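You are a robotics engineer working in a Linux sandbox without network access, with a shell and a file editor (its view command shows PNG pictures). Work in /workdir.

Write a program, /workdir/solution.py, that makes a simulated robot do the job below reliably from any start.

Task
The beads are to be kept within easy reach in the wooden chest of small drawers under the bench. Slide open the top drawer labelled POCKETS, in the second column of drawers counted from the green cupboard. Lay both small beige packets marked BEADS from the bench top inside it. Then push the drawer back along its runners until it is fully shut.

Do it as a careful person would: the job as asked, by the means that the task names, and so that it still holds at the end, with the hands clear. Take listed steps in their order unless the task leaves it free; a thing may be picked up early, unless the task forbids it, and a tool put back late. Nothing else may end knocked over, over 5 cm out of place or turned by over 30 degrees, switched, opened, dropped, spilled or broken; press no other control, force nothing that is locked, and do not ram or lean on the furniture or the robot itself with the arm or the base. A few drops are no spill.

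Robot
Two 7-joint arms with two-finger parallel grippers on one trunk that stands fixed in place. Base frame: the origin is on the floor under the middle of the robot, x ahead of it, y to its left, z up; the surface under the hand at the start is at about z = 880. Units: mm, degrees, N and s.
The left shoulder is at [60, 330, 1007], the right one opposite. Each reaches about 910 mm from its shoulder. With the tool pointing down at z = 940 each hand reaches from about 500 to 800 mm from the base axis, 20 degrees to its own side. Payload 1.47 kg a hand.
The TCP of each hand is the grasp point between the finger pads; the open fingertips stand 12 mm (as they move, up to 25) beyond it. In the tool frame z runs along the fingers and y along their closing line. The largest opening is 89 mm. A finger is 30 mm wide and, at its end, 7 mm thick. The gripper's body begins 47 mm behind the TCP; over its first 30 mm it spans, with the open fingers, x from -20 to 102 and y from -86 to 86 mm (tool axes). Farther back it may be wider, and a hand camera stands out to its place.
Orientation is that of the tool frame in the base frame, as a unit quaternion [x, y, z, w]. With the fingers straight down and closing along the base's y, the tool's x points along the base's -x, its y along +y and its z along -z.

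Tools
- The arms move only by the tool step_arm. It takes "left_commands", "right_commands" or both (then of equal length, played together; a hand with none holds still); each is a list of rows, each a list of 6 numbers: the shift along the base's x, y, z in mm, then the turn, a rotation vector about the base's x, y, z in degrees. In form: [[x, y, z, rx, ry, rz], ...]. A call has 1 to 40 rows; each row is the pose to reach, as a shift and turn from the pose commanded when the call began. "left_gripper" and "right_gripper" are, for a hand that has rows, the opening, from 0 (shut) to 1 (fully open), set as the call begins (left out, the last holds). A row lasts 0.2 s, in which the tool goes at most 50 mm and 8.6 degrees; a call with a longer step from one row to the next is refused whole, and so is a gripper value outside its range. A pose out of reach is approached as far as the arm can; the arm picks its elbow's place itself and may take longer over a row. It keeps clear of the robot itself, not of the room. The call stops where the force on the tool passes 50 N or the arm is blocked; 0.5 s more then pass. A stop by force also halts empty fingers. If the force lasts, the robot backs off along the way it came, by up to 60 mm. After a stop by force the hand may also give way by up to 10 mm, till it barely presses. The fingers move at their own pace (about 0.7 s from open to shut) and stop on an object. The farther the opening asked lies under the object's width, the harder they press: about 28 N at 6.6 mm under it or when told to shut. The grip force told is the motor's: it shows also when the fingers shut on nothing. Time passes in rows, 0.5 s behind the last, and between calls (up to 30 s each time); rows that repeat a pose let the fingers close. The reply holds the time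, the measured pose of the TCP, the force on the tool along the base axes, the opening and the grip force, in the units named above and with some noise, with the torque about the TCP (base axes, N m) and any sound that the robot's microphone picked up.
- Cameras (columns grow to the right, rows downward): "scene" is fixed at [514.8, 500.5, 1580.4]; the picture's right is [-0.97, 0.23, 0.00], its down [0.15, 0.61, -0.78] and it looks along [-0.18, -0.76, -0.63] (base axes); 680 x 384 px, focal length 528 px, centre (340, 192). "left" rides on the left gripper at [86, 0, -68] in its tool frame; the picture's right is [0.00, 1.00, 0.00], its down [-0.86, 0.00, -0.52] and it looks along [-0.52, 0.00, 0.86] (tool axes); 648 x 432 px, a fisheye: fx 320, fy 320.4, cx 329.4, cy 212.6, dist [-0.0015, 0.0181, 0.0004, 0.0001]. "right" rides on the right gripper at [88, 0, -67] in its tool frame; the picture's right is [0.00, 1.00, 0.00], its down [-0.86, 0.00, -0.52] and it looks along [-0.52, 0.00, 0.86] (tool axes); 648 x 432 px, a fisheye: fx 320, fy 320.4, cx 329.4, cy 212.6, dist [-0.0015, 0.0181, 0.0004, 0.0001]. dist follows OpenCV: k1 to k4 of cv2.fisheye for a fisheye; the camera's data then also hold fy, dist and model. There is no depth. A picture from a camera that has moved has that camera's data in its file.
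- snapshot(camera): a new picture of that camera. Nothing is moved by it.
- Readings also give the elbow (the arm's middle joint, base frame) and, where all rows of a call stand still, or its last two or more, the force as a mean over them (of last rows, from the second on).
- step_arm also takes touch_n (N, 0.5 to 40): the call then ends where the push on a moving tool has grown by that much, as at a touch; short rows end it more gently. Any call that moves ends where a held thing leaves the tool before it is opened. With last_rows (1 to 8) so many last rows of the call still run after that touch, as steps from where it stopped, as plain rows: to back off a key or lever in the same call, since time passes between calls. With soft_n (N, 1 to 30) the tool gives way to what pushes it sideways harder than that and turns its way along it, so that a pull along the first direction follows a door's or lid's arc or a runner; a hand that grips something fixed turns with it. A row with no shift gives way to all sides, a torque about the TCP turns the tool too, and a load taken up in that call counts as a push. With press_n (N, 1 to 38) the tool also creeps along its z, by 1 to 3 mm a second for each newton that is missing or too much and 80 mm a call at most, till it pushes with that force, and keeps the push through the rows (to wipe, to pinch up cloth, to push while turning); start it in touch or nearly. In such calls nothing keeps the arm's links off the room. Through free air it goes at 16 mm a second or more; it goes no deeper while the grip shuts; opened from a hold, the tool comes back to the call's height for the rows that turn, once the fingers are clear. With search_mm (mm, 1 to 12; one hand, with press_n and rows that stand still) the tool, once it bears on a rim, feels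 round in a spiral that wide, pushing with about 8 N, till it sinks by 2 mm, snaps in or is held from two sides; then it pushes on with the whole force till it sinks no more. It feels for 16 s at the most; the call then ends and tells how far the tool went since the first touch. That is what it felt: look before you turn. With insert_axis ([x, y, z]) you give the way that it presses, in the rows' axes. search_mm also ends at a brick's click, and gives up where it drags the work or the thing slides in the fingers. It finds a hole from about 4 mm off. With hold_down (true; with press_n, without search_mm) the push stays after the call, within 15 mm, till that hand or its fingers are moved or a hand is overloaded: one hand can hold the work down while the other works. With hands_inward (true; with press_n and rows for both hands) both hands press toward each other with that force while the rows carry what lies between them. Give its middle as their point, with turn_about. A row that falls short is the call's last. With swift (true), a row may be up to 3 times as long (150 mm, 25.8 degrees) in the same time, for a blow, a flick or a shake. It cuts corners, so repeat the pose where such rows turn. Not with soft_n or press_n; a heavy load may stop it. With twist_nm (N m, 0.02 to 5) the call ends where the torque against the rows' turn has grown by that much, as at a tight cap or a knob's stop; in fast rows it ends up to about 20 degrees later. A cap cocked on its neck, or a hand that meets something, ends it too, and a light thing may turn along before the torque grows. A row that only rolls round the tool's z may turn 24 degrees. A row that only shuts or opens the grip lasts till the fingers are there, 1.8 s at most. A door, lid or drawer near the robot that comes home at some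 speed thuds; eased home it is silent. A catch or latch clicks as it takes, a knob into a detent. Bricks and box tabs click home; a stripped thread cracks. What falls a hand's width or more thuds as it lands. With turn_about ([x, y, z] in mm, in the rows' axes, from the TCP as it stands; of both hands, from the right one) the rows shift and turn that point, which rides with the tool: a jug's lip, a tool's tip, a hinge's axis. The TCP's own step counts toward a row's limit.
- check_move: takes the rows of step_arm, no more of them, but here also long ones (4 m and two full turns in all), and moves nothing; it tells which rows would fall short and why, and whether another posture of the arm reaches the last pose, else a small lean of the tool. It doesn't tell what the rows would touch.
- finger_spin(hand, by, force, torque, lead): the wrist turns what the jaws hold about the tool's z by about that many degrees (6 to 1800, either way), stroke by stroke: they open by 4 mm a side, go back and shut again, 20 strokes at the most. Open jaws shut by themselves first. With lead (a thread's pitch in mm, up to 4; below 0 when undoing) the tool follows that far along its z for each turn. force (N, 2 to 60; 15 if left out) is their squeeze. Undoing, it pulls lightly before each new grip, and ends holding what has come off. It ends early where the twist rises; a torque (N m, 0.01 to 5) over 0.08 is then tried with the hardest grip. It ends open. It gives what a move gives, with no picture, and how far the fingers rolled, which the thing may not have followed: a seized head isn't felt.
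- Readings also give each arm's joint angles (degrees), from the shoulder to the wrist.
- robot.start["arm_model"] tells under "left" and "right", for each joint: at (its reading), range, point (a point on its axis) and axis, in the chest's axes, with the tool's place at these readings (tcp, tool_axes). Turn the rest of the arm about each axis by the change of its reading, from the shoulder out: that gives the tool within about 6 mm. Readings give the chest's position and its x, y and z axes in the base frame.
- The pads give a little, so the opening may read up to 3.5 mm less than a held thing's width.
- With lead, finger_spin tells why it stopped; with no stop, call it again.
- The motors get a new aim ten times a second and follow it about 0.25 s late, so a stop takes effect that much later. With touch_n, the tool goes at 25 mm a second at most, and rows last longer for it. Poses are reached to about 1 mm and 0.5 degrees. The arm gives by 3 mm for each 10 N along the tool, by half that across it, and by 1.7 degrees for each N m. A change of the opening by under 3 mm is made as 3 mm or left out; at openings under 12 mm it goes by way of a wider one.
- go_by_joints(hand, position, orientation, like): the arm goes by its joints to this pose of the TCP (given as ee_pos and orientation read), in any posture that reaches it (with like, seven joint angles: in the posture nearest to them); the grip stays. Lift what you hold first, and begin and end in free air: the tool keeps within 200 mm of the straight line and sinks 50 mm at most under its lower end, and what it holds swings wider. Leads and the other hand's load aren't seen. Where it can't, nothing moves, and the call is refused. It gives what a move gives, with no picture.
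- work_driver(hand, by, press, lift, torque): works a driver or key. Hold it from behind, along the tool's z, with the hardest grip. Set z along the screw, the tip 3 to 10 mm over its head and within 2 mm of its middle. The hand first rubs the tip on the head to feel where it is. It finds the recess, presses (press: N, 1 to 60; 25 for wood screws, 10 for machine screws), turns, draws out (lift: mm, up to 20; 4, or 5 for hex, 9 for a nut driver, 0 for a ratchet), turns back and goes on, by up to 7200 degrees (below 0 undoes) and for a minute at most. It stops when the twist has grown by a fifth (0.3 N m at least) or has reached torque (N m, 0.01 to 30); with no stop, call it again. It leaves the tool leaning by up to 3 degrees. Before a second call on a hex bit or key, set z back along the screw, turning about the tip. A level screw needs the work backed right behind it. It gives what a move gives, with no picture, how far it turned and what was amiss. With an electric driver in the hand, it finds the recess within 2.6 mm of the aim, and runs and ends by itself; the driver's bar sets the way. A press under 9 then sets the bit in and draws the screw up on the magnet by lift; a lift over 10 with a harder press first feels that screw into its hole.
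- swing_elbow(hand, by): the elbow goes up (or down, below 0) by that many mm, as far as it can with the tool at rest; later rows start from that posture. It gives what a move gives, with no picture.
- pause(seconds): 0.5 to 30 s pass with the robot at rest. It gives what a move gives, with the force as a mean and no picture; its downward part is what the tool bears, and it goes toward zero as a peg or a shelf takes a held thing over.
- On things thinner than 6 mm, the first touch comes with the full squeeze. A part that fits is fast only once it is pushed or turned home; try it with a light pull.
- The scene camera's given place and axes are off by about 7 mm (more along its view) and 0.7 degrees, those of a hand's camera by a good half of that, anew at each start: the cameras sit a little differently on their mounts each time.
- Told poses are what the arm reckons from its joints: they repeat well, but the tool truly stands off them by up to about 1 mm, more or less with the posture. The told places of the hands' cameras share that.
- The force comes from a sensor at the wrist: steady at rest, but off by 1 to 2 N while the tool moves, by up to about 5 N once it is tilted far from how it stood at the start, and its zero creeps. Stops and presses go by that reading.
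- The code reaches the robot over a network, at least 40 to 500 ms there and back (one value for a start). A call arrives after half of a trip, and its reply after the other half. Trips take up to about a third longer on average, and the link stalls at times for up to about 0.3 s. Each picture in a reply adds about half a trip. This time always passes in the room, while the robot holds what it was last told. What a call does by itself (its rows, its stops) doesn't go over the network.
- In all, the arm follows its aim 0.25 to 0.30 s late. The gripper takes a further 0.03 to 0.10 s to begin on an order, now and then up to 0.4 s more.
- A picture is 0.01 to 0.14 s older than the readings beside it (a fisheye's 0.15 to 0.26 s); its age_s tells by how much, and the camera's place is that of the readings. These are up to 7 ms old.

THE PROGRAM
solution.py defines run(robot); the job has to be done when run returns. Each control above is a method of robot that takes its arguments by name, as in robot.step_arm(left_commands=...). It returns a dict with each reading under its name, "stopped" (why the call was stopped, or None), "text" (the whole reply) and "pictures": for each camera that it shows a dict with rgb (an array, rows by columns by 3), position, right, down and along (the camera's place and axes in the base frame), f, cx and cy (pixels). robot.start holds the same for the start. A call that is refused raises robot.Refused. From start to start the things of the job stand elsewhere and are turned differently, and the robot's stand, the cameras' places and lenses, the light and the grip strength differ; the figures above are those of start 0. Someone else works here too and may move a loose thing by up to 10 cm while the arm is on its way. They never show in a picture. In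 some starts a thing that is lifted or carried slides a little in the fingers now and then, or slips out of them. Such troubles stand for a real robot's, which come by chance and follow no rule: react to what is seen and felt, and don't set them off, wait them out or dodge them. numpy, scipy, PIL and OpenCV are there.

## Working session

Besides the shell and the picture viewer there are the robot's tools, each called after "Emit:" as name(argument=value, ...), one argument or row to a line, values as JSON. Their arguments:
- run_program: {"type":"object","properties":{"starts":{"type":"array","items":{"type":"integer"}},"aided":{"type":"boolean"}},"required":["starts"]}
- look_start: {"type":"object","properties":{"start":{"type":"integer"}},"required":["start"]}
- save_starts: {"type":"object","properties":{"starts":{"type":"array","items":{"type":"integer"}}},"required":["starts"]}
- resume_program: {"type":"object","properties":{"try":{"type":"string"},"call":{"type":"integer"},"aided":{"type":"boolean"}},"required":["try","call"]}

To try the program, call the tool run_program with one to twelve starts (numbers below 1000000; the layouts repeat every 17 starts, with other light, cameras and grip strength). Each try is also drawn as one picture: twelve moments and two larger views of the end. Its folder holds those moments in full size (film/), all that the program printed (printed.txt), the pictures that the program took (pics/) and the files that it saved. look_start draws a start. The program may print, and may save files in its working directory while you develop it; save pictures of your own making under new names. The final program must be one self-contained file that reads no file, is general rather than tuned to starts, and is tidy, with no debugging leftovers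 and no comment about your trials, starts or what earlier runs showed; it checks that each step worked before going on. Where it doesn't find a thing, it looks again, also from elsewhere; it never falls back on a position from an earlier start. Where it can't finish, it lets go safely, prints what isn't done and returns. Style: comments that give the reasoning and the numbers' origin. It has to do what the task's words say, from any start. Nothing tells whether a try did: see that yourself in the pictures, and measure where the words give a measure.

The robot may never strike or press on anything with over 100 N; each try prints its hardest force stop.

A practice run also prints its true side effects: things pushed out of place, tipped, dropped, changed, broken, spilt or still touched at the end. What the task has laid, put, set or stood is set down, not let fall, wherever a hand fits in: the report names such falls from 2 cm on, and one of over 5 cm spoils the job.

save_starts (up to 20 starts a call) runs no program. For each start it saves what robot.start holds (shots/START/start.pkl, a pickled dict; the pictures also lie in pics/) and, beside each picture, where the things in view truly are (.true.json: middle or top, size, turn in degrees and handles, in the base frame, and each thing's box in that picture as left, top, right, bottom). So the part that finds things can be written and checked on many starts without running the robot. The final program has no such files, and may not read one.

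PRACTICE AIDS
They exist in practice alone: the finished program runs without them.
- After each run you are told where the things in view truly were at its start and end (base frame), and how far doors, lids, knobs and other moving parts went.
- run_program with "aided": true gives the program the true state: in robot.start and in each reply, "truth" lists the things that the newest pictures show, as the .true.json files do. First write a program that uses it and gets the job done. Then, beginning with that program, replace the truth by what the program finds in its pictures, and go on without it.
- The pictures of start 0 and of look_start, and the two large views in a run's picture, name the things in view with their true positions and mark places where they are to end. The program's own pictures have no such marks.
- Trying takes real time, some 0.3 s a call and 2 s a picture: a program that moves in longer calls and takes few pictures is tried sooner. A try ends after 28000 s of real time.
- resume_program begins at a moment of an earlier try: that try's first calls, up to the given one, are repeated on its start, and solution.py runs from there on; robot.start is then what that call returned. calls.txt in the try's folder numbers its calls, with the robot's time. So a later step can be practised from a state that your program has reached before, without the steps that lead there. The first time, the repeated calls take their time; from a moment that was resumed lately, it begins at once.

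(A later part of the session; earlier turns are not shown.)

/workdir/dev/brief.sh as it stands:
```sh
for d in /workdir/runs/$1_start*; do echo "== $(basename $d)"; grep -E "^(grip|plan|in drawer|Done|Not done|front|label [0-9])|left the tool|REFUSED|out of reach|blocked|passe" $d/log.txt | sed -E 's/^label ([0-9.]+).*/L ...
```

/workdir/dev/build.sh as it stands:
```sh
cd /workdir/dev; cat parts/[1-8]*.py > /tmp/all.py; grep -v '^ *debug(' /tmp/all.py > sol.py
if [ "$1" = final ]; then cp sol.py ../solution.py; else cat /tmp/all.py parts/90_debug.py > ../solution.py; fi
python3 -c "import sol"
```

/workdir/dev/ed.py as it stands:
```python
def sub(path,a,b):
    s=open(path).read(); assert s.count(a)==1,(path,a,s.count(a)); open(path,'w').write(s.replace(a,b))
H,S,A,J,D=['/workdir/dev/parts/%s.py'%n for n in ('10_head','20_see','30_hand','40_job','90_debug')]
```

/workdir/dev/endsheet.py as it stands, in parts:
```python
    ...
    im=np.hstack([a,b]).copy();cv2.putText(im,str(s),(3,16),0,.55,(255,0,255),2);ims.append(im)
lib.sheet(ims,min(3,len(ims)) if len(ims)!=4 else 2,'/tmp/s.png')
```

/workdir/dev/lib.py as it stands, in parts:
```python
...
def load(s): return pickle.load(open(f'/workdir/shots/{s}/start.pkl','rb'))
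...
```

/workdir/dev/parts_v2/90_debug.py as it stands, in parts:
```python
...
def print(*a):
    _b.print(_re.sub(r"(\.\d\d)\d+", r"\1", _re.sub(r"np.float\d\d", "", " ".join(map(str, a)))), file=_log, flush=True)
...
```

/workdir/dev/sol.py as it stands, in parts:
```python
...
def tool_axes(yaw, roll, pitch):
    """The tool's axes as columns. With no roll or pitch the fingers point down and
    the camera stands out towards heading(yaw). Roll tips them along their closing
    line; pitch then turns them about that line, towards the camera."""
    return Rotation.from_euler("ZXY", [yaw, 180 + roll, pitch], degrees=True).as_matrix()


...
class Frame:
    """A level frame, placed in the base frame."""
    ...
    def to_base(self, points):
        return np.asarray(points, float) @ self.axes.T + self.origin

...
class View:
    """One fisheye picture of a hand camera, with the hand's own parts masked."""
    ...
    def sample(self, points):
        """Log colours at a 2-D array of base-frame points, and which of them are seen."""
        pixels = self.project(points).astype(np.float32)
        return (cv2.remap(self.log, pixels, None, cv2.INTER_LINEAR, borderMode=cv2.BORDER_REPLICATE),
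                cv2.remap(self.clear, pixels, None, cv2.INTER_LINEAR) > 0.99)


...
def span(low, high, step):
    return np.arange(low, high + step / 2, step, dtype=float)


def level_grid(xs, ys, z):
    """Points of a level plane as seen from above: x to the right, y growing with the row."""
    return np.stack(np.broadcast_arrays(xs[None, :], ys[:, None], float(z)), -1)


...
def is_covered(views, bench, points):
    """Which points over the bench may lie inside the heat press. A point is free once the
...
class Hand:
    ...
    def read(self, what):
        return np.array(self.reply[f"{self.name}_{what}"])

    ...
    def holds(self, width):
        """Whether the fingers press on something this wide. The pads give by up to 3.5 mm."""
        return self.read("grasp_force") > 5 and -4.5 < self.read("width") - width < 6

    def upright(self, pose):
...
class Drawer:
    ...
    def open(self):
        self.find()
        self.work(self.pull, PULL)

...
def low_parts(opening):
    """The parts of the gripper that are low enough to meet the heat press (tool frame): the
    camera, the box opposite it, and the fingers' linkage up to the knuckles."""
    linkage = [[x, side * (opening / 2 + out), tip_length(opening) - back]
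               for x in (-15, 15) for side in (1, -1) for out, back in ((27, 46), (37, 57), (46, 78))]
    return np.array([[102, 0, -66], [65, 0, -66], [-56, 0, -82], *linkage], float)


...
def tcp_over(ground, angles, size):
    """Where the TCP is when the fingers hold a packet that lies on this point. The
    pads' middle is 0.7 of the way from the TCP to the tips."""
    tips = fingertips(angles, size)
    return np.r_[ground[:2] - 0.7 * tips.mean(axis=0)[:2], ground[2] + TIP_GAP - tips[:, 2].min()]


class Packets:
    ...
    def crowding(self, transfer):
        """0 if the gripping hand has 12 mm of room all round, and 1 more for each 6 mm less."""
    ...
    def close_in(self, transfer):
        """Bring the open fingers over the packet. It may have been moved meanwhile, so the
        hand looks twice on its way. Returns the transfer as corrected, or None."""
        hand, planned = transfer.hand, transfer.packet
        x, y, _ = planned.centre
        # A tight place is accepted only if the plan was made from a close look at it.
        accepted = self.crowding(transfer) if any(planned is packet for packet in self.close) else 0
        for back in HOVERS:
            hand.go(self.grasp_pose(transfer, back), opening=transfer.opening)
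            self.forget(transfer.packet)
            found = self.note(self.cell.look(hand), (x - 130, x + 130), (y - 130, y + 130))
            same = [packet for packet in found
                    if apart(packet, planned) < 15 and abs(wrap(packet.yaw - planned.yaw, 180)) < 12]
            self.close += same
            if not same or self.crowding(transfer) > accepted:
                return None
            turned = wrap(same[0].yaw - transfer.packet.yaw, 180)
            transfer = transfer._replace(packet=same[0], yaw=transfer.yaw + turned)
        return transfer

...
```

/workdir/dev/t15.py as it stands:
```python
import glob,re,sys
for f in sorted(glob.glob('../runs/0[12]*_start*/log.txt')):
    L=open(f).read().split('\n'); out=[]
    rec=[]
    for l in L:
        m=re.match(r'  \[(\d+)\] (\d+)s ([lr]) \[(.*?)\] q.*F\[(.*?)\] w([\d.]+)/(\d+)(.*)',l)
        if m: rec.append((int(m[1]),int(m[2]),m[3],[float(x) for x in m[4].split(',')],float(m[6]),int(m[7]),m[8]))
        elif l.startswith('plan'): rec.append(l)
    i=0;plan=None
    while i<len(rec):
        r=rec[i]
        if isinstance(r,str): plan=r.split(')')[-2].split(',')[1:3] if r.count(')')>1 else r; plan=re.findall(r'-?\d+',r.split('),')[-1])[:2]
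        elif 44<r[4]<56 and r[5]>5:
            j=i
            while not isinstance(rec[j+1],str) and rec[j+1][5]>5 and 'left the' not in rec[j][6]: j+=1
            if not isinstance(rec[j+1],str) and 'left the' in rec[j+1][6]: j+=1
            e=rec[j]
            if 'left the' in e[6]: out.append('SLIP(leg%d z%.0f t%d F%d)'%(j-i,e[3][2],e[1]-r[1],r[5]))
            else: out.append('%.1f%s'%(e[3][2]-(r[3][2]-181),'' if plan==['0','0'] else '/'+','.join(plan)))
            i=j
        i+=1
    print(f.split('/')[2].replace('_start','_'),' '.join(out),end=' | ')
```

```bash
cd /workdir/dev && sh build.sh final; sh brief.sh 028 520; grep -h check_move ../runs/028*/log.txt | cut -c1-200 | sed -E 's/row [0-9, ]+\(/(/' | head; sed -n '/^plan/,/^in drawer/p' ../runs/028_start115/log.txt | grep "s [lr] " | cut -c1-110 | head -32
```

```text
== 028_start115
grip left (1, 0) -46;L0.88;F1.75;plan 0 0 [  60. -197.] right ((-20.99), 0, 0, -50.0);D1;plan 40 0 [ 6. -8.] right ((66.00), 0, 22, 50.0);D2;L0.81;F0.37;DONE;

== 028_start132
grip left (1, 0) -46;L0.9;F2.98;plan 0 0 [  62. -197.] right ((-21.0), 0, 0, -50.0);D1;plan 40 0 [ 6. -8.] right ((65.99), 0, 22, 50.0);plan 40 0 [ 29. -78.] right ((67.00), 0, 22, 50.0);D2;L0.84;F0.34;DONE;

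== 028_start149
grip left (1, 0) -46;L0.9;F-0.37;plan 0 0 [  60. -200.] right ((-22.00), 0, 0, -50.0);D1;plan 40 0 [ 4. -4.] right ((67.00), 0, 22, 50.0);plan 40 0 [ 14. -81.] right ((66.00), 0, 22, 50.0);D2;L0.83;F-0.01;DONE;

  [28] 59s r [630.5, -176.5, 1004.8] q[-13, 27, 38, 80, -17, 78, 92] F[-0.1, 0.1, 0.0] w66.1/0
  [31] 63s r [632.2, -173.6, 943.6] q[-13, 30, 37, 87, -18, 70, 92] F[-0.1, 0.3, 0.2] w66.1/0
  [34] 66s r [632.3, -173.6, 936.4] q[-13, 30, 37, 88, -18, 68, 92] F[-0.3, 0.4, 0.2] w66.1/0
  [35] 68s r [631.8, -172.9, 903.7] q[-13, 31, 35, 91, -20, 64, 93] F[-0.3, 0.1, 0.1] w66.1/0
  [36] 70s r [632.8, -173.2, 904.0] q[-13, 31, 35, 91, -20, 64, 93] F[-0.1, 0.4, 0.8] w49.3/24
  [37] 71s r [632.3, -173.7, 936.2] q[-12, 30, 36, 88, -18, 68, 92] F[-0.1, 0.3, -0.8] w49.3/23
  [38] 72s r [604.5, -146.7, 935.3] q[-13, 26, 39, 94, -18, 66, 96] F[-0.4, 0.0, -0.5] w49.3/23
  [39] 76s r [677.7, -44.0, 935.8] q[5, 52, 46, 57, -43, 82, -2] F[0.0, 0.0, -0.8] w49.3/23
  [40] 78s r [606.4, 56.0, 936.4] q[11, 53, 50, 56, -38, 84, 6] F[-0.4, -0.3, -0.4] w49.3/23
  [41] 80s r [606.2, 56.2, 778.3] q[8, 62, 46, 68, -44, 66, 10] F[-0.2, 0.2, -0.2] w49.3/23
  [42] 81s r [606.2, 56.4, 755.5] q[9, 64, 45, 68, -44, 64, 10] F[-0.1, 0.1, -0.7] w49.3/24
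  [43] 86s r [606.4, 56.2, 723.0] q[10, 67, 43, 68, -45, 62, 10] F[-0.3, 0.0, 0.3] w49.3/24 stopped in row 23 
  [44] 88s r [606.4, 56.1, 723.0] q[10, 67, 43, 68, -45, 62, 10] F[-0.2, 0.1, 0.0] w60.3/0
  [45] 90s r [606.1, 55.8, 935.4] q[12, 53, 48, 57, -37, 84, 5] F[-0.2, -0.1, -0.3] w60.3/0
  [46] 91s r [606.2, 56.0, 999.5] q[18, 54, 46, 40, -36, 95, 2] F[0.0, 0.2, -0.8] w60.3/0
  [48] 93s r [623.9, 108.7, 1049.9] q[3, 41, 56, 70, -37, 60, 10] F[0.0, 0.3, -0.5] w88.7/0
  [52] 97s r [685.8, -19.6, 1000.6] q[-7, 38, 49, 79, -38, 56, 25] F[0.0, 0.2, -0.1] w66.1/0
  [55] 100s r [707.2, -4.1, 944.5] q[-2, 45, 44, 75, -42, 52, 27] F[-0.1, 0.1, -0.3] w66.1/0
  [58] 103s r [710.4, -3.6, 938.3] q[-1, 46, 44, 74, -42, 52, 27] F[-0.4, 0.4, -0.2] w66.1/0
  [59] 106s r [720.9, 0.9, 908.4] q[1, 50, 42, 72, -43, 50, 27] F[0.0, 0.3, -0.3] w66.1/0
  [60] 108s r [721.5, -0.2, 908.8] q[0, 50, 42, 72, -43, 50, 27] F[-0.7, 0.0, 2.3] w49.3/23
  [61] 109s r [721.0, -0.0, 939.9] q[1, 48, 43, 70, -41, 54, 25] F[-0.1, 0.2, -0.7] w49.3/23
  [62] 110s r [735.3, -14.8, 939.8] q[0, 49, 42, 67, -41, 54, 23] F[-0.3, -0.1, -0.5] w49.3/24
  [63] 111s r [721.6, -0.1, 940.0] q[-4, 49, 49, 72, -45, 52, 2] F[-0.1, -0.1, -0.3] w49.3/23
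  [64] 113s r [672.1, 122.8, 940.0] q[11, 56, 48, 59, -41, 57, 7] F[-0.3, 0.3, -0.9] w49.3/23
  [65] 115s r [672.1, 123.0, 782.0] q[11, 66, 42, 65, -48, 41, 12] F[0.0, 0.1, -0.5] w49.3/23
  [66] 117s r [672.8, 122.4, 759.1] q[12, 69, 40, 64, -49, 39, 12] F[-0.3, 0.7, -0.6] w49.3/23
  [67] 122s r [672.4, 122.2, 727.4] q[13, 72, 38, 63, -49, 37, 12] F[0.3, 0.4, 0.4] w49.3/23 stopped in row 23
  [68] 123s r [672.4, 122.2, 727.4] q[13, 72, 38, 63, -49, 37, 12] F[-0.1, 0.1, 0.0] w60.3/0
  [69] 126s r [671.8, 122.9, 940.6] q[11, 55, 47, 59, -41, 57, 7] F[-0.2, -0.2, -0.2] w60.3/0
  [70] 127s r [672.7, 122.7, 999.8] q[15, 54, 47, 49, -38, 66, 4] F[-0.2, 0.2, -0.3] w60.3/0
  [72] 128s r [624.4, 109.3, 1050.0] q[4, 40, 52, 70, -34, 59, 9] F[-0.2, 0.2, -0.1] w88.7/0
```

```bash
cd /workdir/dev && sh build.sh
```

```text
(no output)
```

Emit:
run_program(
  starts=[119,120,121,122,123,124,125,126,127,128,129,130],
)

```text
start 119: the program ran to its end; ended at 218 s after 107 calls; force stops 0; side effects: none; picture: runs/029_start119/film.png
truly, at the start (base frame, mm): pockets drawer middle [724.0, -415.0, 732.0], slid to 0.0 (shut 0.0, open 328.0); sealed beads packet middle [571.0, -325.0, 889.0], turned -169.0 degrees; sealed beads packet middle [513.0, -420.0, 889.0], turned -121.0 degrees; stiff felt sleeve middle [325.0, -651.0, 882.0], turned -135.0 degrees; heat press power key middle [615.0, -516.0, 967.0], slid to -0.0 (shut 0.0, open 3.0); heat press heat dial middle [686.0, -587.0, 975.0], turned to 60.0 degrees (shut 0.0, open 120.0)
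truly, at the end (base frame, mm): pockets drawer middle [724.0, -415.0, 732.0], slid to -0.0 (shut 0.0, open 328.0); sealed beads packet middle [655.0, -416.0, 708.0], turned -135.0 degrees; sealed beads packet middle [726.0, -345.0, 708.0], turned 44.0 degrees; stiff felt sleeve middle [325.0, -651.0, 882.0], turned -135.0 degrees; stiff felt sleeve middle [170.0, -806.0, 882.0], turned -135.0 degrees; heat press power key middle [615.0, -516.0, 967.0], slid to -0.0 (shut 0.0, open 3.0); wax drawer middle [540.0, -599.0, 732.0], slid to 0.0 (shut 0.0, open 328.0)
truly, parts that move: pockets drawer slides from 0 (shut) to 328 (open) mm: 0 at the start, 0 to 268.5 on the way, -0 at the end; heat press power key slides from 0 (shut) to 3 (open) mm: -0 at the start, -0 to -0 on the way, -0 at the end; heat press heat dial turns from 0 (shut) to 120 (open) degrees: 60 at the start, 60 to 60 on the way, 60 at the end; wax drawer slides from 0 (shut) to 328 (open) mm: 0 at the start, 0 to 0 on the way, 0 at the end; collars drawer slides from 0 (shut) to 328 (open) mm: 0 at the start, 0 to 0 on the way, 0 at the end; hooks drawer slides from 0 (shut) to 328 (open) mm: 0 at the start, 0 to 0 on the way, 0 at the end; polish drawer slides from 0 (shut) to 328 (open) mm: 0 at the start, 0 to 0 on the way, 0 at the end; chalk drawer slides from 0 (shut) to 328 (open) mm: 0 at the start, 0 to 0 on the way, 0 at the end

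start 120: the program ran to its end; ended at 231 s after 101 calls; force stops 0; side effects: none; picture: runs/029_start120/film.png
truly, at the start (base frame, mm): pockets drawer middle [755.0, 219.0, 732.0], slid to 0.0 (shut 0.0, open 328.0); sealed beads packet middle [661.0, 236.0, 889.0], turned -131.0 degrees; sealed beads packet middle [596.0, -79.0, 889.0], turned 73.0 degrees
truly, at the end (base frame, mm): pockets drawer middle [755.0, 219.0, 732.0], slid to 0.0 (shut 0.0, open 328.0); sealed beads packet middle [709.0, 271.0, 708.0], turned -90.0 degrees; sealed beads packet middle [706.0, 170.0, 708.0], turned 90.0 degrees; transfer film middle [640.0, 690.0, 880.0], turned -90.0 degrees; transfer film middle [640.0, 590.0, 880.0], turned -90.0 degrees
truly, parts that move: pockets drawer slides from 0 (shut) to 328 (open) mm: 0 at the start, 0 to 268.9 on the way, 0 at the end; heat press power key slides from 0 (shut) to 3 (open) mm: -0 at the start, -0 to -0 on the way, -0 at the end; heat press heat dial turns from 0 (shut) to 120 (open) degrees: 60 at the start, 60 to 60 on the way, 60 at the end; wax drawer slides from 0 (shut) to 328 (open) mm: 0 at the start, 0 to 0 on the way, 0 at the end; collars drawer slides from 0 (shut) to 328 (open) mm: 0 at the start, 0 to 0 on the way, 0 at the end; hooks drawer slides from 0 (shut) to 328 (open) mm: 0 at the start, 0 to 0 on the way, 0 at the end; polish drawer slides from 0 (shut) to 328 (open) mm: 0 at the start, 0 to 0 on the way, 0 at the end; chalk drawer slides from 0 (shut) to 328 (open) mm: 0 at the start, 0 to 0 on the way, 0 at the end

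start 121: the program ran to its end; ended at 207 s after 104 calls; force stops 0; side effects: none; picture: runs/029_start121/film.png
truly, at the start (base frame, mm): pockets drawer middle [755.0, 169.0, 732.0], slid to 0.0 (shut 0.0, open 328.0); sealed beads packet middle [584.0, 237.0, 889.0], turned 31.0 degrees; sealed beads packet middle [648.0, 83.0, 889.0], turned -14.0 degrees; heat press power key middle [750.0, 20.0, 967.0], slid to -0.0 (shut 0.0, open 3.0); stiff felt sleeve middle [640.0, -280.0, 882.0], turned -90.0 degrees
truly, at the end (base frame, mm): pockets drawer middle [755.0, 169.0, 732.0], slid to 0.0 (shut 0.0, open 328.0); sealed beads packet middle [708.0, 223.0, 708.0], turned -90.0 degrees; sealed beads packet middle [709.0, 122.0, 708.0], turned -90.0 degrees; transfer film middle [640.0, 640.0, 880.0], turned -90.0 degrees; transfer film middle [640.0, 540.0, 880.0], turned -90.0 degrees
truly, parts that move: pockets drawer slides from 0 (shut) to 328 (open) mm: 0 at the start, 0 to 269 on the way, 0 at the end; heat press power key slides from 0 (shut) to 3 (open) mm: -0 at the start, -0 to -0 on the way, -0 at the end; heat press heat dial turns from 0 (shut) to 120 (open) degrees: 60 at the start, 60 to 60 on the way, 60 at the end; collars drawer slides from 0 (shut) to 328 (open) mm: 0 at the start, 0 to 0 on the way, 0 at the end; wax drawer slides from 0 (shut) to 328 (open) mm: 0 at the start, 0 to 0 on the way, 0 at the end; hooks drawer slides from 0 (shut) to 328 (open) mm: 0 at the start, 0 to 0 on the way, 0 at the end; chalk drawer slides from 0 (shut) to 328 (open) mm: 0 at the start, 0 to 0 on the way, 0 at the end; polish drawer slides from 0 (shut) to 328 (open) mm: 0 at the start, 0 to 0 on the way, 0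 at the end

start 122: the program ran to its end; ended at 261 s after 136 calls; force stops 0; side effects: none; picture: runs/029_start122/film.png
truly, at the start (base frame, mm): pockets drawer middle [755.0, 169.0, 732.0], slid to 0.0 (shut 0.0, open 328.0); sealed beads packet middle [593.0, 74.0, 889.0], turned 88.0 degrees; sealed beads packet middle [733.0, -112.0, 889.0], turned 166.0 degrees; heat press power key middle [750.0, 20.0, 967.0], slid to -0.0 (shut 0.0, open 3.0); stiff felt sleeve middle [640.0, -280.0, 882.0], turned -90.0 degrees; transfer film middle [640.0, 540.0, 880.0], turned -90.0 degrees
truly, at the end (base frame, mm): pockets drawer middle [755.0, 169.0, 732.0], slid to -0.0 (shut 0.0, open 328.0); sealed beads packet middle [707.0, 122.0, 708.0], turned 90.0 degrees; sealed beads packet middle [708.0, 220.0, 708.0], turned -91.0 degrees; transfer film middle [640.0, 640.0, 880.0], turned -90.0 degrees; transfer film middle [640.0, 540.0, 880.0], turned -90.0 degrees
truly, parts that move: pockets drawer slides from 0 (shut) to 328 (open) mm: 0 at the start, 0 to 268.1 on the way, -0 at the end; heat press power key slides from 0 (shut) to 3 (open) mm: -0 at the start, -0 to -0 on the way, -0 at the end; heat press heat dial turns from 0 (shut) to 120 (open) degrees: 60 at the start, 60 to 60 on the way, 60 at the end; collars drawer slides from 0 (shut) to 328 (open) mm: 0 at the start, 0 to 0 on the way, 0 at the end; wax drawer slides from 0 (shut) to 328 (open) mm: 0 at the start, 0 to 0 on the way, 0 at the end; hooks drawer slides from 0 (shut) to 328 (open) mm: 0 at the start, 0 to 0 on the way, 0 at the end; chalk drawer slides from 0 (shut) to 328 (open) mm: 0 at the start, 0 to 0 on the way, 0 at the end; polish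 drawer slides from 0 (shut) to 328 (open) mm: 0 at the start, 0 to 0 on the way, 0 at the end

start 123: the program ran to its end; ended at 204 s after 96 calls; force stops 0; side effects: none; picture: runs/029_start123/film.png
truly, at the start (base frame, mm): pockets drawer middle [705.0, 169.0, 732.0], slid to 0.0 (shut 0.0, open 328.0); sealed beads packet middle [576.0, 115.0, 889.0], turned -77.0 degrees; sealed beads packet middle [596.0, -67.0, 889.0], turned 26.0 degrees; stiff felt sleeve middle [590.0, -280.0, 882.0], turned -90.0 degrees; heat press power key middle [700.0, 20.0, 967.0], slid to -0.0 (shut 0.0, open 3.0); transfer film middle [590.0, 540.0, 880.0], turned -90.0 degrees
truly, at the end (base frame, mm): pockets drawer middle [705.0, 169.0, 732.0], slid to 0.0 (shut 0.0, open 328.0); sealed beads packet middle [656.0, 218.0, 708.0], turned -90.0 degrees; sealed beads packet middle [656.0, 118.0, 708.0], turned -90.0 degrees; transfer film middle [590.0, 640.0, 880.0], turned -90.0 degrees; transfer film middle [590.0, 540.0, 880.0], turned -90.0 degrees; dusty loafer middle [590.0, -830.0, 922.0], turned 180.0 degrees; stiff felt sleeve middle [590.0, -500.0, 882.0], turned -90.0 degrees
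truly, parts that move: pockets drawer slides from 0 (shut) to 328 (open) mm: 0 at the start, 0 to 267.2 on the way, 0 at the end; heat press power key slides from 0 (shut) to 3 (open) mm: -0 at the start, -0 to -0 on the way, -0 at the end; heat press heat dial turns from 0 (shut) to 120 (open) degrees: 60 at the start, 60 to 60 on the way, 60 at the end; collars drawer slides from 0 (shut) to 328 (open) mm: 0 at the start, 0 to 0 on the way, 0 at the end; wax drawer slides from 0 (shut) to 328 (open) mm: 0 at the start, 0 to 0 on the way, 0 at the end; hooks drawer slides from 0 (shut) to 328 (open) mm: 0 at the start, 0 to 0 on the way, 0 at the end; polish drawer slides from 0 (shut) to 328 (open) mm: 0 at the start, 0 to 0 on the way, 0 at the end; chalk drawer slides from 0 (shut) to 328 (open) mm: 0 at the start, 0 to 0 on the way, 0 at the end

start 124: the program ran to its end; ended at 203 s after 100 calls; force stops 0; side effects: none; picture: runs/029_start124/film.png
truly, at the start (base frame, mm): pockets drawer middle [755.0, 169.0, 732.0], slid to 0.0 (shut 0.0, open 328.0); sealed beads packet middle [644.0, 228.0, 889.0], turned 10.0 degrees; sealed beads packet middle [657.0, -106.0, 889.0], turned -164.0 degrees; stiff felt sleeve middle [640.0, -280.0, 882.0], turned -90.0 degrees; heat press power key middle [750.0, 20.0, 967.0], slid to -0.0 (shut 0.0, open 3.0); transfer film middle [640.0, 540.0, 880.0], turned -90.0 degrees
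truly, at the end (base frame, mm): pockets drawer middle [755.0, 169.0, 732.0], slid to 0.0 (shut 0.0, open 328.0); sealed beads packet middle [707.0, 222.0, 708.0], turned 89.0 degrees; sealed beads packet middle [706.0, 121.0, 708.0], turned -90.0 degrees; transfer film middle [640.0, 640.0, 880.0], turned -90.0 degrees; transfer film middle [640.0, 540.0, 880.0], turned -90.0 degrees
truly, parts that move: pockets drawer slides from 0 (shut) to 328 (open) mm: 0 at the start, 0 to 267.4 on the way, 0 at the end; heat press power key slides from 0 (shut) to 3 (open) mm: -0 at the start, -0 to -0 on the way, -0 at the end; heat press heat dial turns from 0 (shut) to 120 (open) degrees: 60 at the start, 60 to 60 on the way, 60 at the end; collars drawer slides from 0 (shut) to 328 (open) mm: 0 at the start, 0 to 0 on the way, 0 at the end; hooks drawer slides from 0 (shut) to 328 (open) mm: 0 at the start, 0 to 0 on the way, 0 at the end; wax drawer slides from 0 (shut) to 328 (open) mm: 0 at the start, 0 to 0 on the way, 0 at the end; chalk drawer slides from 0 (shut) to 328 (open) mm: 0 at the start, 0 to 0 on the way, 0 at the end; polish drawer slides from 0 (shut) to 328 (open) mm: 0 at the start, 0 to 0 on the way, 0 at the end

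start 125: the program ran to its end; ended at 217 s after 104 calls; force stops 0; side effects: none; picture: runs/029_start125/film.png
truly, at the start (base frame, mm): pockets drawer middle [805.0, 169.0, 732.0], slid to 0.0 (shut 0.0, open 328.0); sealed beads packet middle [624.0, 28.0, 889.0], turned -165.0 degrees; sealed beads packet middle [615.0, -137.0, 889.0], turned 88.0 degrees; stiff felt sleeve middle [690.0, -280.0, 882.0], turned -90.0 degrees
truly, at the end (base frame, mm): pockets drawer middle [805.0, 169.0, 732.0], slid to 0.0 (shut 0.0, open 328.0); sealed beads packet middle [759.0, 225.0, 708.0], turned 90.0 degrees; sealed beads packet middle [759.0, 122.0, 708.0], turned 90.0 degrees
truly, parts that move: pockets drawer slides from 0 (shut) to 328 (open) mm: 0 at the start, 0 to 270.7 on the way, 0 at the end; heat press power key slides from 0 (shut) to 3 (open) mm: -0 at the start, -0 to -0 on the way, -0 at the end; heat press heat dial turns from 0 (shut) to 120 (open) degrees: 60 at the start, 60 to 60 on the way, 60 at the end; collars drawer slides from 0 (shut) to 328 (open) mm: 0 at the start, 0 to 0 on the way, 0 at the end; hooks drawer slides from 0 (shut) to 328 (open) mm: 0 at the start, 0 to 0 on the way, 0 at the end; wax drawer slides from 0 (shut) to 328 (open) mm: 0 at the start, 0 to 0 on the way, 0 at the end; chalk drawer slides from 0 (shut) to 328 (open) mm: 0 at the start, 0 to 0 on the way, 0 at the end; polish drawer slides from 0 (shut) to 328 (open) mm: 0 at the start, 0 to 0 on the way, 0 at the end

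start 126: the program ran to its end; ended at 208 s after 105 calls; force stops 0; side effects: none; picture: runs/029_start126/film.png
truly, at the start (base frame, mm): pockets drawer middle [705.0, 169.0, 732.0], slid to 0.0 (shut 0.0, open 328.0); sealed beads packet middle [539.0, 147.0, 889.0], turned -53.0 degrees; sealed beads packet middle [533.0, 12.0, 889.0], turned 84.0 degrees; heat press power key middle [700.0, 20.0, 967.0], slid to -0.0 (shut 0.0, open 3.0); stiff felt sleeve middle [590.0, -280.0, 882.0], turned -90.0 degrees; transfer film middle [590.0, 540.0, 880.0], turned -90.0 degrees; heat press heat dial middle [800.0, 20.0, 975.0], turned to 60.0 degrees (shut 0.0, open 120.0)
truly, at the end (base frame, mm): pockets drawer middle [705.0, 169.0, 732.0], slid to 0.0 (shut 0.0, open 328.0); sealed beads packet middle [657.0, 118.0, 708.0], turned 90.0 degrees; sealed beads packet middle [657.0, 221.0, 708.0], turned -90.0 degrees; transfer film middle [590.0, 640.0, 880.0], turned -90.0 degrees; transfer film middle [590.0, 540.0, 880.0], turned -90.0 degrees; dusty loafer middle [590.0, -830.0, 922.0], turned 180.0 degrees; stiff felt sleeve middle [590.0, -500.0, 882.0], turned -90.0 degrees
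truly, parts that move: pockets drawer slides from 0 (shut) to 328 (open) mm: 0 at the start, 0 to 269 on the way, 0 at the end; heat press power key slides from 0 (shut) to 3 (open) mm: -0 at the start, -0 to -0 on the way, -0 at the end; heat press heat dial turns from 0 (shut) to 120 (open) degrees: 60 at the start, 60 to 60 on the way, 60 at the end; collars drawer slides from 0 (shut) to 328 (open) mm: 0 at the start, 0 to 0 on the way, 0 at the end; hooks drawer slides from 0 (shut) to 328 (open) mm: 0 at the start, 0 to 0 on the way, 0 at the end; wax drawer slides from 0 (shut) to 328 (open) mm: 0 at the start, 0 to 0 on the way, 0 at the end; chalk drawer slides from 0 (shut) to 328 (open) mm: 0 at the start, 0 to 0 on the way, 0 at the end; polish drawer slides from 0 (shut) to 328 (open) mm: 0 at the start, 0 to 0 on the way, 0 at the end

start 127: the program ran to its end; ended at 200 s after 98 calls; force stops 0; side effects: none; picture: runs/029_start127/film.png
truly, at the start (base frame, mm): pockets drawer middle [755.0, 169.0, 732.0], slid to 0.0 (shut 0.0, open 328.0); sealed beads packet middle [579.0, -111.0, 889.0], turned -88.0 degrees; sealed beads packet middle [676.0, -119.0, 889.0], turned -164.0 degrees; stiff felt sleeve middle [640.0, -280.0, 882.0], turned -90.0 degrees; heat press power key middle [750.0, 20.0, 967.0], slid to -0.0 (shut 0.0, open 3.0); transfer film middle [640.0, 540.0, 880.0], turned -90.0 degrees
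truly, at the end (base frame, mm): pockets drawer middle [755.0, 169.0, 732.0], slid to 0.0 (shut 0.0, open 328.0); sealed beads packet middle [710.0, 119.0, 708.0], turned 90.0 degrees; sealed beads packet middle [709.0, 217.0, 708.0], turned -90.0 degrees; snap fastener middle [620.0, 770.0, 883.0], turned 180.0 degrees; transfer film middle [640.0, 640.0, 880.0], turned -90.0 degrees; transfer film middle [640.0, 540.0, 880.0], turned -90.0 degrees
truly, parts that move: pockets drawer slides from 0 (shut) to 328 (open) mm: 0 at the start, 0 to 270 on the way, 0 at the end; heat press power key slides from 0 (shut) to 3 (open) mm: -0 at the start, -0 to -0 on the way, -0 at the end; heat press heat dial turns from 0 (shut) to 120 (open) degrees: 60 at the start, 60 to 60 on the way, 60 at the end; collars drawer slides from 0 (shut) to 328 (open) mm: 0 at the start, 0 to 0 on the way, 0 at the end; wax drawer slides from 0 (shut) to 328 (open) mm: 0 at the start, 0 to 0 on the way, 0 at the end; hooks drawer slides from 0 (shut) to 328 (open) mm: 0 at the start, 0 to 0 on the way, 0 at the end; chalk drawer slides from 0 (shut) to 328 (open) mm: 0 at the start, 0 to 0 on the way, 0 at the end; polish drawer slides from 0 (shut) to 328 (open) mm: 0 at the start, 0 to 0 on the way, 0 at the end

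start 128: the program ran to its end; ended at 230 s after 116 calls; force stops 0; side effects: none; picture: runs/029_start128/film.png
truly, at the start (base frame, mm): pockets drawer middle [755.0, 219.0, 732.0], slid to 0.0 (shut 0.0, open 328.0); sealed beads packet middle [569.0, -20.0, 889.0], turned 168.0 degrees; sealed beads packet middle [661.0, 188.0, 889.0], turned 16.0 degrees; heat press power key middle [750.0, 70.0, 967.0], slid to -0.0 (shut 0.0, open 3.0); stiff felt sleeve middle [640.0, -230.0, 882.0], turned -90.0 degrees; transfer film middle [640.0, 590.0, 880.0], turned -90.0 degrees; heat press heat dial middle [850.0, 70.0, 975.0], turned to 60.0 degrees (shut 0.0, open 120.0)
truly, at the end (base frame, mm): pockets drawer middle [755.0, 219.0, 732.0], slid to 0.0 (shut 0.0, open 328.0); sealed beads packet middle [709.0, 169.0, 708.0], turned -90.0 degrees; sealed beads packet middle [710.0, 269.0, 708.0], turned 90.0 degrees; transfer film middle [640.0, 690.0, 880.0], turned -90.0 degrees; transfer film middle [640.0, 590.0, 880.0], turned -90.0 degrees
truly, parts that move: pockets drawer slides from 0 (shut) to 328 (open) mm: 0 at the start, 0 to 269.7 on the way, 0 at the end; heat press power key slides from 0 (shut) to 3 (open) mm: -0 at the start, -0 to -0 on the way, -0 at the end; heat press heat dial turns from 0 (shut) to 120 (open) degrees: 60 at the start, 60 to 60 on the way, 60 at the end; wax drawer slides from 0 (shut) to 328 (open) mm: 0 at the start, 0 to 0 on the way, 0 at the end; collars drawer slides from 0 (shut) to 328 (open) mm: 0 at the start, 0 to 0 on the way, 0 at the end; hooks drawer slides from 0 (shut) to 328 (open) mm: 0 at the start, 0 to 0 on the way, 0 at the end; polish drawer slides from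 0 (shut) to 328 (open) mm: 0 at the start, 0 to 0 on the way, 0 at the end; chalk drawer slides from 0 (shut) to 328 (open) mm: 0 at the start, 0 to 0 on the way, 0 at the end

start 129: the program ran to its end; ended at 229 s after 102 calls; force stops 0; side effects: none; picture: runs/029_start129/film.png
truly, at the start (base frame, mm): pockets drawer middle [755.0, 119.0, 732.0], slid to 0.0 (shut 0.0, open 328.0); sealed beads packet middle [577.0, -17.0, 889.0], turned -65.0 degrees; sealed beads packet middle [701.0, -179.0, 889.0], turned -173.0 degrees; stiff felt sleeve middle [640.0, -330.0, 882.0], turned -90.0 degrees; heat press power key middle [750.0, -30.0, 967.0], slid to -0.0 (shut 0.0, open 3.0)
truly, at the end (base frame, mm): pockets drawer middle [755.0, 119.0, 732.0], slid to 0.0 (shut 0.0, open 328.0); sealed beads packet middle [708.0, 170.0, 708.0], turned -91.0 degrees; sealed beads packet middle [706.0, 71.0, 708.0], turned -90.0 degrees; transfer film middle [640.0, 590.0, 880.0], turned -90.0 degrees; stiff felt sleeve middle [640.0, -550.0, 882.0], turned -90.0 degrees
truly, parts that move: pockets drawer slides from 0 (shut) to 328 (open) mm: 0 at the start, 0 to 268.3 on the way, 0 at the end; heat press power key slides from 0 (shut) to 3 (open) mm: -0 at the start, -0 to -0 on the way, -0 at the end; heat press heat dial turns from 0 (shut) to 120 (open) degrees: 60 at the start, 60 to 60 on the way, 60 at the end; collars drawer slides from 0 (shut) to 328 (open) mm: 0 at the start, 0 to 0 on the way, 0 at the end; hooks drawer slides from 0 (shut) to 328 (open) mm: 0 at the start, 0 to 0 on the way, 0 at the end; wax drawer slides from 0 (shut) to 328 (open) mm: 0 at the start, 0 to 0 on the way, 0 at the end; chalk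 drawer slides from 0 (shut) to 328 (open) mm: 0 at the start, 0 to 0 on the way, 0 at the end; polish drawer slides from 0 (shut) to 328 (open) mm: 0 at the start, 0 to 0 on the way, 0 at the end

start 130: the program ran to its end; ended at 201 s after 97 calls; force stops 0; side effects: none; picture: runs/029_start130/film.png
truly, at the start (base frame, mm): pockets drawer middle [618.0, -450.0, 732.0], slid to 0.0 (shut 0.0, open 328.0); sealed beads packet middle [360.0, -445.0, 889.0], turned 74.0 degrees; sealed beads packet middle [287.0, -520.0, 889.0], turned 129.0 degrees; heat press power key middle [509.0, -552.0, 967.0], slid to -0.0 (shut 0.0, open 3.0); heat press heat dial middle [580.0, -622.0, 975.0], turned to 60.0 degrees (shut 0.0, open 120.0); stiff felt sleeve middle [219.0, -686.0, 882.0], turned -135.0 degrees; heat press platen middle [756.0, -502.0, 1139.0], turned to 0.0 degrees (shut 42.0, open 0.0); wax drawer middle [434.0, -634.0, 732.0], slid to 0.0 (shut 0.0, open 328.0); heat press middle [742.0, -573.0, 960.0], turned -135.0 degrees
truly, at the end (base frame, mm): pockets drawer middle [618.0, -450.0, 732.0], slid to -0.0 (shut 0.0, open 328.0); stiff felt sleeve middle [219.0, -686.0, 882.0], turned -135.0 degrees; heat press power key middle [509.0, -552.0, 967.0], slid to -0.0 (shut 0.0, open 3.0); stiff felt sleeve middle [64.0, -841.0, 882.0], turned -135.0 degrees; heat press heat dial middle [580.0, -622.0, 975.0], turned to 60.0 degrees (shut 0.0, open 120.0); wax drawer middle [434.0, -634.0, 732.0], slid to 0.0 (shut 0.0, open 328.0)
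truly, parts that move: pockets drawer slides from 0 (shut) to 328 (open) mm: 0 at the start, 0 to 271.2 on the way, -0 at the end; heat press power key slides from 0 (shut) to 3 (open) mm: -0 at the start, -0 to -0 on the way, -0 at the end; heat press heat dial turns from 0 (shut) to 120 (open) degrees: 60 at the start, 60 to 60 on the way, 60 at the end; heat press platen turns from 42 (shut) to 0 (open) degrees: 0 at the start, 0 to 0 on the way, 0 at the end; wax drawer slides from 0 (shut) to 328 (open) mm: 0 at the start, 0 to 0 on the way, 0 at the end; collars drawer slides from 0 (shut) to 328 (open) mm: 0 at the start, 0 to 0 on the way, 0 at the end; hooks drawer slides from 0 (shut) to 328 (open) mm: 0 at the start, 0 to 0 on the way, 0 at the end; chalk drawer slides from 0 (shut) to 328 (open) mm: 0 at the start, 0 to 0 on the way, 0 at the end
```

```bash
cd /workdir/dev && sh build.sh final; python3 t15.py | tr '|' '\n' | grep "029_" | tr '\n' '|'; echo; sh brief.sh 029 420 | grep -v '^$' | paste - - | sed 's/== 029_start//'; grep -c slipped ../runs/029*/log.txt | grep -v ":0"
```

```text
 029_119 -0.2 -1.2/0,12 | 029_120 3.7 2.9/0,-22 | 029_121 3.6 0.0/0,12 | 029_122 -0.2 3.2/8,22 | 029_123 -0.5 -0.3/0,12 | 029_124 6.8 8.0/0,12 | 029_125 0.0 0.0 | 029_126 -0.4 -0.7 | 029_127 0.0 -0.2/0,12 | 029_128 -0.3 0.0 | 029_129 -0.4 181.0 -32.3 | 029_130 -0.3/0,12 -0.4/0,-12 |
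119	grip right (1, 0) -52;L0.88;F2.69;plan 0 0 [  52. -153.] right ((-75.00), 0, 0, -50.0);plan 0 0 [ 23. -44.] right ((57.00), 0, 0, -50.0);D1;plan 12 0 [  52. -252.] right ((-72.00), 0, 12, 50.0);D2;L0.84;F0.08;DONE;
120	grip right (1, 15) -37;L0.88;F-0.33;plan 0 0 [  35. -300.] right ((74.0), 0, 0, -50.0);D1;plan 40 0 [101.  14.] left ((-131.0), 0, -22, 50.0);D2;L0.84;F-0.72;DONE;
121	grip right (1, 0) -51;L0.9;F-2.78;plan 0 0 [22. 63.] left ((30.99), 0, 0, 50.0);D1;plan 12 0 [ 85. -90.] left ((-13.99), 0, 12, -50.0);plan 12 0 [  85. -155.] left ((-12.99), 0, 12, -50.0);D2;L0.83;F0.08;DONE;
122	grip right (1, 0) -51;L0.9;F2.40;plan 0 0 [ 33. -97.] left ((87.99), 0, 0, -50.0);D1;plan 95 1 [ 171. -282.] right ((-14.00), 8, 12, 50.0);plan 60 0 [ 175. -281.] right ((-14.00), 8, 12, 50.0);plan 75 1 [ 176. -281.] right ((-14.00), 0, 22, 50.0);plan 60 0 [ 175. -281.] right ((-13.00), 8, 12, 50.0);plan 88 0 [ 176. -281.] right ((-14.00), 8, 22, 50.0);D2;L0.85;F-0.08;DONE;
123	grip right (1, 0) -52;L0.86;F0.64;plan 0 0 [ 66. -57.] left ((-76.00), 0, 0, 50.0);D1;plan 12 0 [  87. -238.] left ((25.00), 0, 12, -50.0);D2;L0.83;F0.18;DONE;
124	grip right (1, 0) -51;L0.9;F0.31;plan 0 0 [  99. -278.] right ((15.99), 0, 0, -50.0);D1;plan 12 0 [88. 57.] left ((10.00), 0, 12, 50.0);D2;L0.85;F-0.64;DONE;
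125	grip right (1, 0) -51;L0.92;F-1.35;plan 0 0 [  14. -153.] left ((14.99), 0, 0, 50.0);D1;plan 1 0 [   5. -310.] right ((90.00), 0, 0, -50.0);D2;L0.88;F0.50;DONE;
126	grip right (1, 0) -52;L0.9;F-1.47;plan 0 0 [  22. -159.] left ((85.0), 0, 0, 50.0);D1;plan 0 0 [ 27. -21.] left ((-54.0), 0, 0, -50.0);plan 0 0 [83. 44.] left ((-53.99), 0, 0, -50.0);D2;L0.82;F0.26;DONE;
127	grip right (1, 0) -51;L0.9;F1.93;plan 0 0 [  19. -279.] right ((-88.99), 0, 0, -50.0);D1;plan 12 0 [ 115. -287.] right ((16.00), 0, 12, 50.0);D2;L0.85;F1.18;DONE;
128	grip right (1, 15) -37;L0.9;F-0.20;plan 0 0 [  10. -240.] left ((-12.99), 0, 0, 50.0);plan 0 0 [  43. -283.] right ((-12.00), 0, 0, -50.0);D1;plan 10 0 [ 99. -30.] left ((-164.0), 0, 0, 50.0);D2;L0.83;F0.44;DONE;
129	grip right (1, 0) -51;L0.9;F-0.93;plan 0 0 [  15. -138.] left ((-63.99), 0, 0, 50.0);D1;plan 8 0 [ 138. -298.] right ((7.99), 0, 0, -50.0);D2;L0.85;F0.23;DONE;
130	grip left (-1, 0) -44;L0.9;F-0.38;plan 12 0 [  10. -181.] right ((118.99), 0, 12, 50.0);D1;plan 12 0 [  12. -285.] right ((-6.99), 0, -12, -50.0);D2;L0.82;F-0.06;DONE;
```

```bash
cd /workdir/runs && sed -n '/^plan 8 0/,/^in drawer/p' 029_start129/log.txt | grep -v snap | cut -c1-175 | sed -n '6,18p'; echo; sed -n '/^plan 95/,/^in drawer/p' 029_start122/log.txt | grep -v snap | sed -E 's/ q\[[^]]*\]//' | cut -c1-150 | head -40
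```

```text
packets [([143.0, -297.0], 187, (0.85))]
  [63] 133s r [699.9, -179.3, 936.1] q[-4, 44, 31, 63, -21, 78, 16] F[-0.2, -0.2, 0.0] w65.5/0
  [64] 136s r [700.4, -178.9, 903.5] q[-5, 45, 30, 67, -22, 73, 17] F[-0.5, -0.5, -0.2] w65.5/0
  [65] 137s r [700.4, -178.6, 903.7] q[-5, 45, 30, 67, -22, 74, 17] F[-0.5, -0.7, 0.2] w49.2/19
  [66] 139s r [699.6, -178.9, 935.8] q[-4, 44, 30, 63, -21, 78, 16] F[-0.5, -0.4, -1.3] w50.0/0
  [67] 141s r [577.6, -178.1, 936.0] q[-17, 18, 38, 103, -12, 63, 18] F[-0.2, -0.3, -0.5] w49.2/20
  [68] 144s r [559.3, 50.0, 936.6] q[3, 37, 49, 85, -36, 67, -31] F[0.2, -0.2, -0.9] w49.2/19
  [69] 146s r [438.7, 69.2, 935.3] q[-1, 28, 58, 100, -26, 67, -26] F[-0.5, -0.4, -1.3] w49.2/19
  [70] 148s r [437.9, 70.5, 778.3] q[7, 41, 45, 107, -38, 49, -18] F[-0.7, -0.2, -0.7] w49.2/19
  [71] 150s r [438.3, 70.8, 755.3] q[7, 44, 44, 106, -41, 48, -16] F[-0.4, 0.1, -0.9] w49.2/20
  [72] 155s r [438.2, 70.7, 722.7] q[10, 47, 41, 106, -44, 44, -15] F[-0.1, 0.1, -0.1] w49.2/20 stopped in row 23 (right hand): TOUCH
  [73] 157s r [438.2, 70.7, 722.7] q[10, 47, 41, 106, -44, 44, -15] F[-0.4, -0.2, -0.3] w59.5/0
  [74] 160s r [439.1, 70.0, 936.6] q[-1, 28, 57, 99, -25, 67, -26] F[0.0, -0.6, -0.4] w59.5/0

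plan 95 1 [ 171. -282.] right ((-14.00), 8, 12, 50.0)
  [55] 120s r [702.5, -122.0, 1007.9] F[0.1, 0.2, -0.3] w66.4/0
packets [([176.0, -281.0], 166, (0.91))]
  [58] 124s r [720.8, -116.7, 949.3] F[-0.3, 0.4, 0.0] w66.4/0
packets [([175.0, -281.0], 166, (0.87))]
  [61] 128s r [701.6, -122.1, 1007.8] F[-0.2, 0.2, -0.3] w66.4/0
plan 60 0 [ 175. -281.] right ((-14.00), 8, 12, 50.0)
  [63] 130s r [706.0, -121.1, 1007.5] F[-0.3, 0.3, 0.1] w66.4/0
packets [([176.0, -281.0], 166, (0.9))]
  [66] 133s r [720.7, -116.0, 950.7] F[-0.3, 0.5, 0.4] w66.4/0
packets [([176.0, -281.0], 166, (0.87))]
  [69] 137s r [705.7, -121.6, 1007.6] F[-0.1, 0.1, -0.3] w66.4/0
plan 75 1 [ 176. -281.] right ((-14.00), 0, 22, 50.0)
  [71] 139s r [691.9, -100.7, 1000.8] F[0.1, 0.2, 0.2] w66.4/0
packets [([176.0, -281.0], 166, (0.92))]
  [74] 142s r [714.3, -106.8, 945.9] F[-0.3, -0.1, 0.4] w66.4/0
packets [([175.0, -281.0], 167, (0.83))]
  [77] 145s r [715.7, -108.5, 938.2] F[-0.4, 0.3, 0.1] w66.4/0
  [78] 147s r [720.2, -108.9, 926.8] F[-0.7, -0.7, 0.4] w66.4/0 stopped in row 7 (right hand): TOUCH
  [79] 149s r [690.8, -102.7, 1000.3] F[-0.1, 0.0, -0.3] w66.4/0
  [80] check_move right hand would fall short: row 9 (row 9: the arm is stretched; short by 4.0 mm and 14.0 degrees; another posture of the arm reache
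plan 60 0 [ 175. -281.] right ((-13.00), 8, 12, 50.0)
  [82] 151s r [706.8, -122.3, 1008.2] F[-0.1, 0.2, -0.1] w66.4/0
packets [([176.0, -281.0], 166, (0.91))]
  [85] 155s r [721.1, -115.8, 949.8] F[-0.5, 0.8, -0.2] w66.4/0
packets [([176.0, -281.0], 166, (0.87))]
  [88] 158s r [705.8, -121.6, 1007.1] F[-0.7, 0.6, -0.6] w66.4/0
  [89] check_move right hand would fall short: row 5, 6, 7, 8, 9, 10, 26, 27, 28 (row 5: the arm is stretched; short by 3.0 mm and 15.0 degrees; anoth
plan 88 0 [ 176. -281.] right ((-14.00), 8, 22, 50.0)
  [91] 160s r [688.9, -116.1, 1004.0] F[-0.4, 0.3, 0.3] w66.4/0
packets [([176.0, -281.0], 166, (0.91))]
  [94] 164s r [712.9, -114.1, 949.3] F[-0.5, 0.5, -0.1] w66.4/0
packets [([176.0, -281.0], 166, (0.84))]
  [97] 167s r [715.5, -113.0, 942.1] F[-0.3, 0.4, 0.4] w66.4/0
  [98] 170s r [727.9, -111.9, 912.4] F[-0.2, 0.4, 0.1] w66.4/0
  [99] 172s r [727.8, -112.1, 912.6] F[-0.7, 0.0, 1.1] w50.4/27
  [100] 173s r [727.9, -112.1, 944.5] F[-0.2, 0.2, -0.5] w50.4/27
  [101] 176s r [578.6, -110.8, 944.0] F[-0.2, 0.2, -0.3] w50.4/27
  [102] 180s r [559.6, 101.2, 944.3] F[-0.6, 0.4, -0.6] w50.4/27
  [103] 182s r [440.3, 215.2, 943.8] F[-0.2, 0.4, -0.7] w50.4/27
```

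```bash
cd /workdir/dev && cat > t16.py <<'EOF'
import glob,pickle,numpy as np,cv2,sol
from sol import *
np.set_printoptions(precision=0,suppress=True)
views=[];names=[]
for f in sorted(glob.glob('../runs/029_start122/view*.pkl')):
    d=pickle.load(open(f,'rb')); n=int(f[-7:-4])
    if n>75: break
    views.append(View(d['picture'],d['tcp'],d['axes'],d['opening'],d['error']));names.append(n);bench=Frame(*d['bench'])
ang=(-13,0,22); g=tcp_over(np.array([175,-281,880.]),ang,50); parts=g+low_parts(66)@tool_axes(*ang).T
print(g); print(parts[parts[:,1]>-240])
xs,ys=span(100,260,1),span(-300,-140,1)
ims=[]
for z in (925,950):
    grid=level_grid(xs,ys,z)
    for vs in [views]+[[v] for v in views[-4:]]:
        c=is_covered(vs,bench,grid.reshape(-1,3)).reshape(grid.shape[:2])
        col=(np.exp(vs[-1].sample(bench.to_base(level_grid(xs,ys,960)))[0])-8).clip(0,255).astype(np.uint8)[...,::-1].copy()
        col[c]=col[c]//2+np.array([0,0,100],np.uint8)
        for p in parts: cv2.circle(col,(int(p[0]-100),int(p[1]+300)),2,(0,255,0) if p[2]<960 else (255,0,0),-1)
        ims.append(cv2.resize(col,None,fx=1.5,fy=1.5))
cv2.imwrite('/tmp/s.png',np.vstack([np.hstack(ims[:5]),np.hstack(ims[5:])])); print(names)
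EOF
python3 t16.py
```

```text
[ 169. -280.  908.]
[[ 159. -216.  927.]
 [ 158. -205.  937.]
 [ 152. -195.  957.]
 [ 187. -222.  938.]
 [ 185. -211.  948.]
 [ 179. -201.  968.]]
[13, 30, 33, 50, 57, 60, 65, 68, 73]
```

View /tmp/s.png

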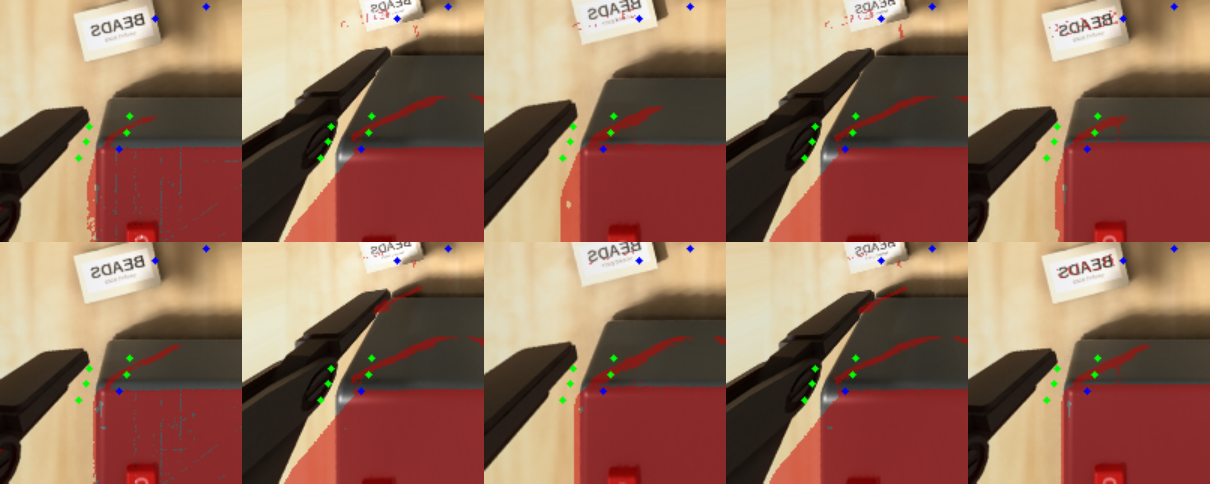

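```bash
cd /workdir/dev && python3 - <<'EOF'
from ed import *
sub(J,'for x in (-15, 15) for side in (1, -1) for out','for x in (-15, 0, 15) for side in (1, -1) for out')
sub(J,'''        # A tight place is accepted only if the plan was made from a close look at it.
        accepted = self.crowding(transfer) if any(planned is packet for packet in self.close) else 0
''','''        # A tight place is accepted only if the plan was made from a close look at it, and
        # then with a grade to spare, since a millimetre can tip the grade.
        accepted = self.crowding(transfer) + 1 if any(planned is packet for packet in self.close) else 0
''')
sub(A,'''        return self.read("grasp_force") > 5 and -4.5 < self.read("width") - width < 6
''','''        if self.read("grasp_force") <= 5:
            self.reply = self.robot.pause(seconds=0.5)  # the grip may have eased for a moment only
        return self.read("grasp_force") > 5 and -4.5 < self.read("width") - width < 6
''')
EOF
sh build.sh; awk 'length>120' sol.py; sed -n '/def lay/,/return arrived/p' sol.py
```

```text
    def lay(self, transfer):
        """Carry the held packet to its new place and set it down; True if it got there. If
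        something is in the way it is taken back, and if it slips out, the hand only rises."""
        hand = transfer.hand
        lifted, *across, down = self.way(transfer)
        legs = [(lifted, 10.0, None), *[(pose, 25.0, None) for pose in across],
                (raised(down, down[2] + LIFT), 5.0, 8.0)]
        passed = []
        for pose, step, touch in legs:
            if not hand.move(pose, step=step, touch=touch):
                break
            passed.append(pose)
        arrived = len(passed) == len(legs) and hand.holds(transfer.size)
        if hand.holds(transfer.size):
            if not arrived:
                self.misses.append(transfer)
                hand.move(*passed[::-1], step=15.0)
                down = self.grasp_pose(transfer)
            # It may have slid in the fingers, or come to lie on the other packet, so the
            # ground is found by touch, at 8 mm a second.
            hand.move(raised(hand.pose, down[2] - 6), step=1.6, touch=3.0)
        else:
            print("A packet slipped out of the fingers; it is looked for anew.")
        hand.grip(transfer.size + 10)
        hand.go(raised(hand.pose, lifted[2]), step=20.0)
        hand.move(raised(hand.pose, CLEAR_Z - 20))  # as high as the arm gets
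        return arrived
```

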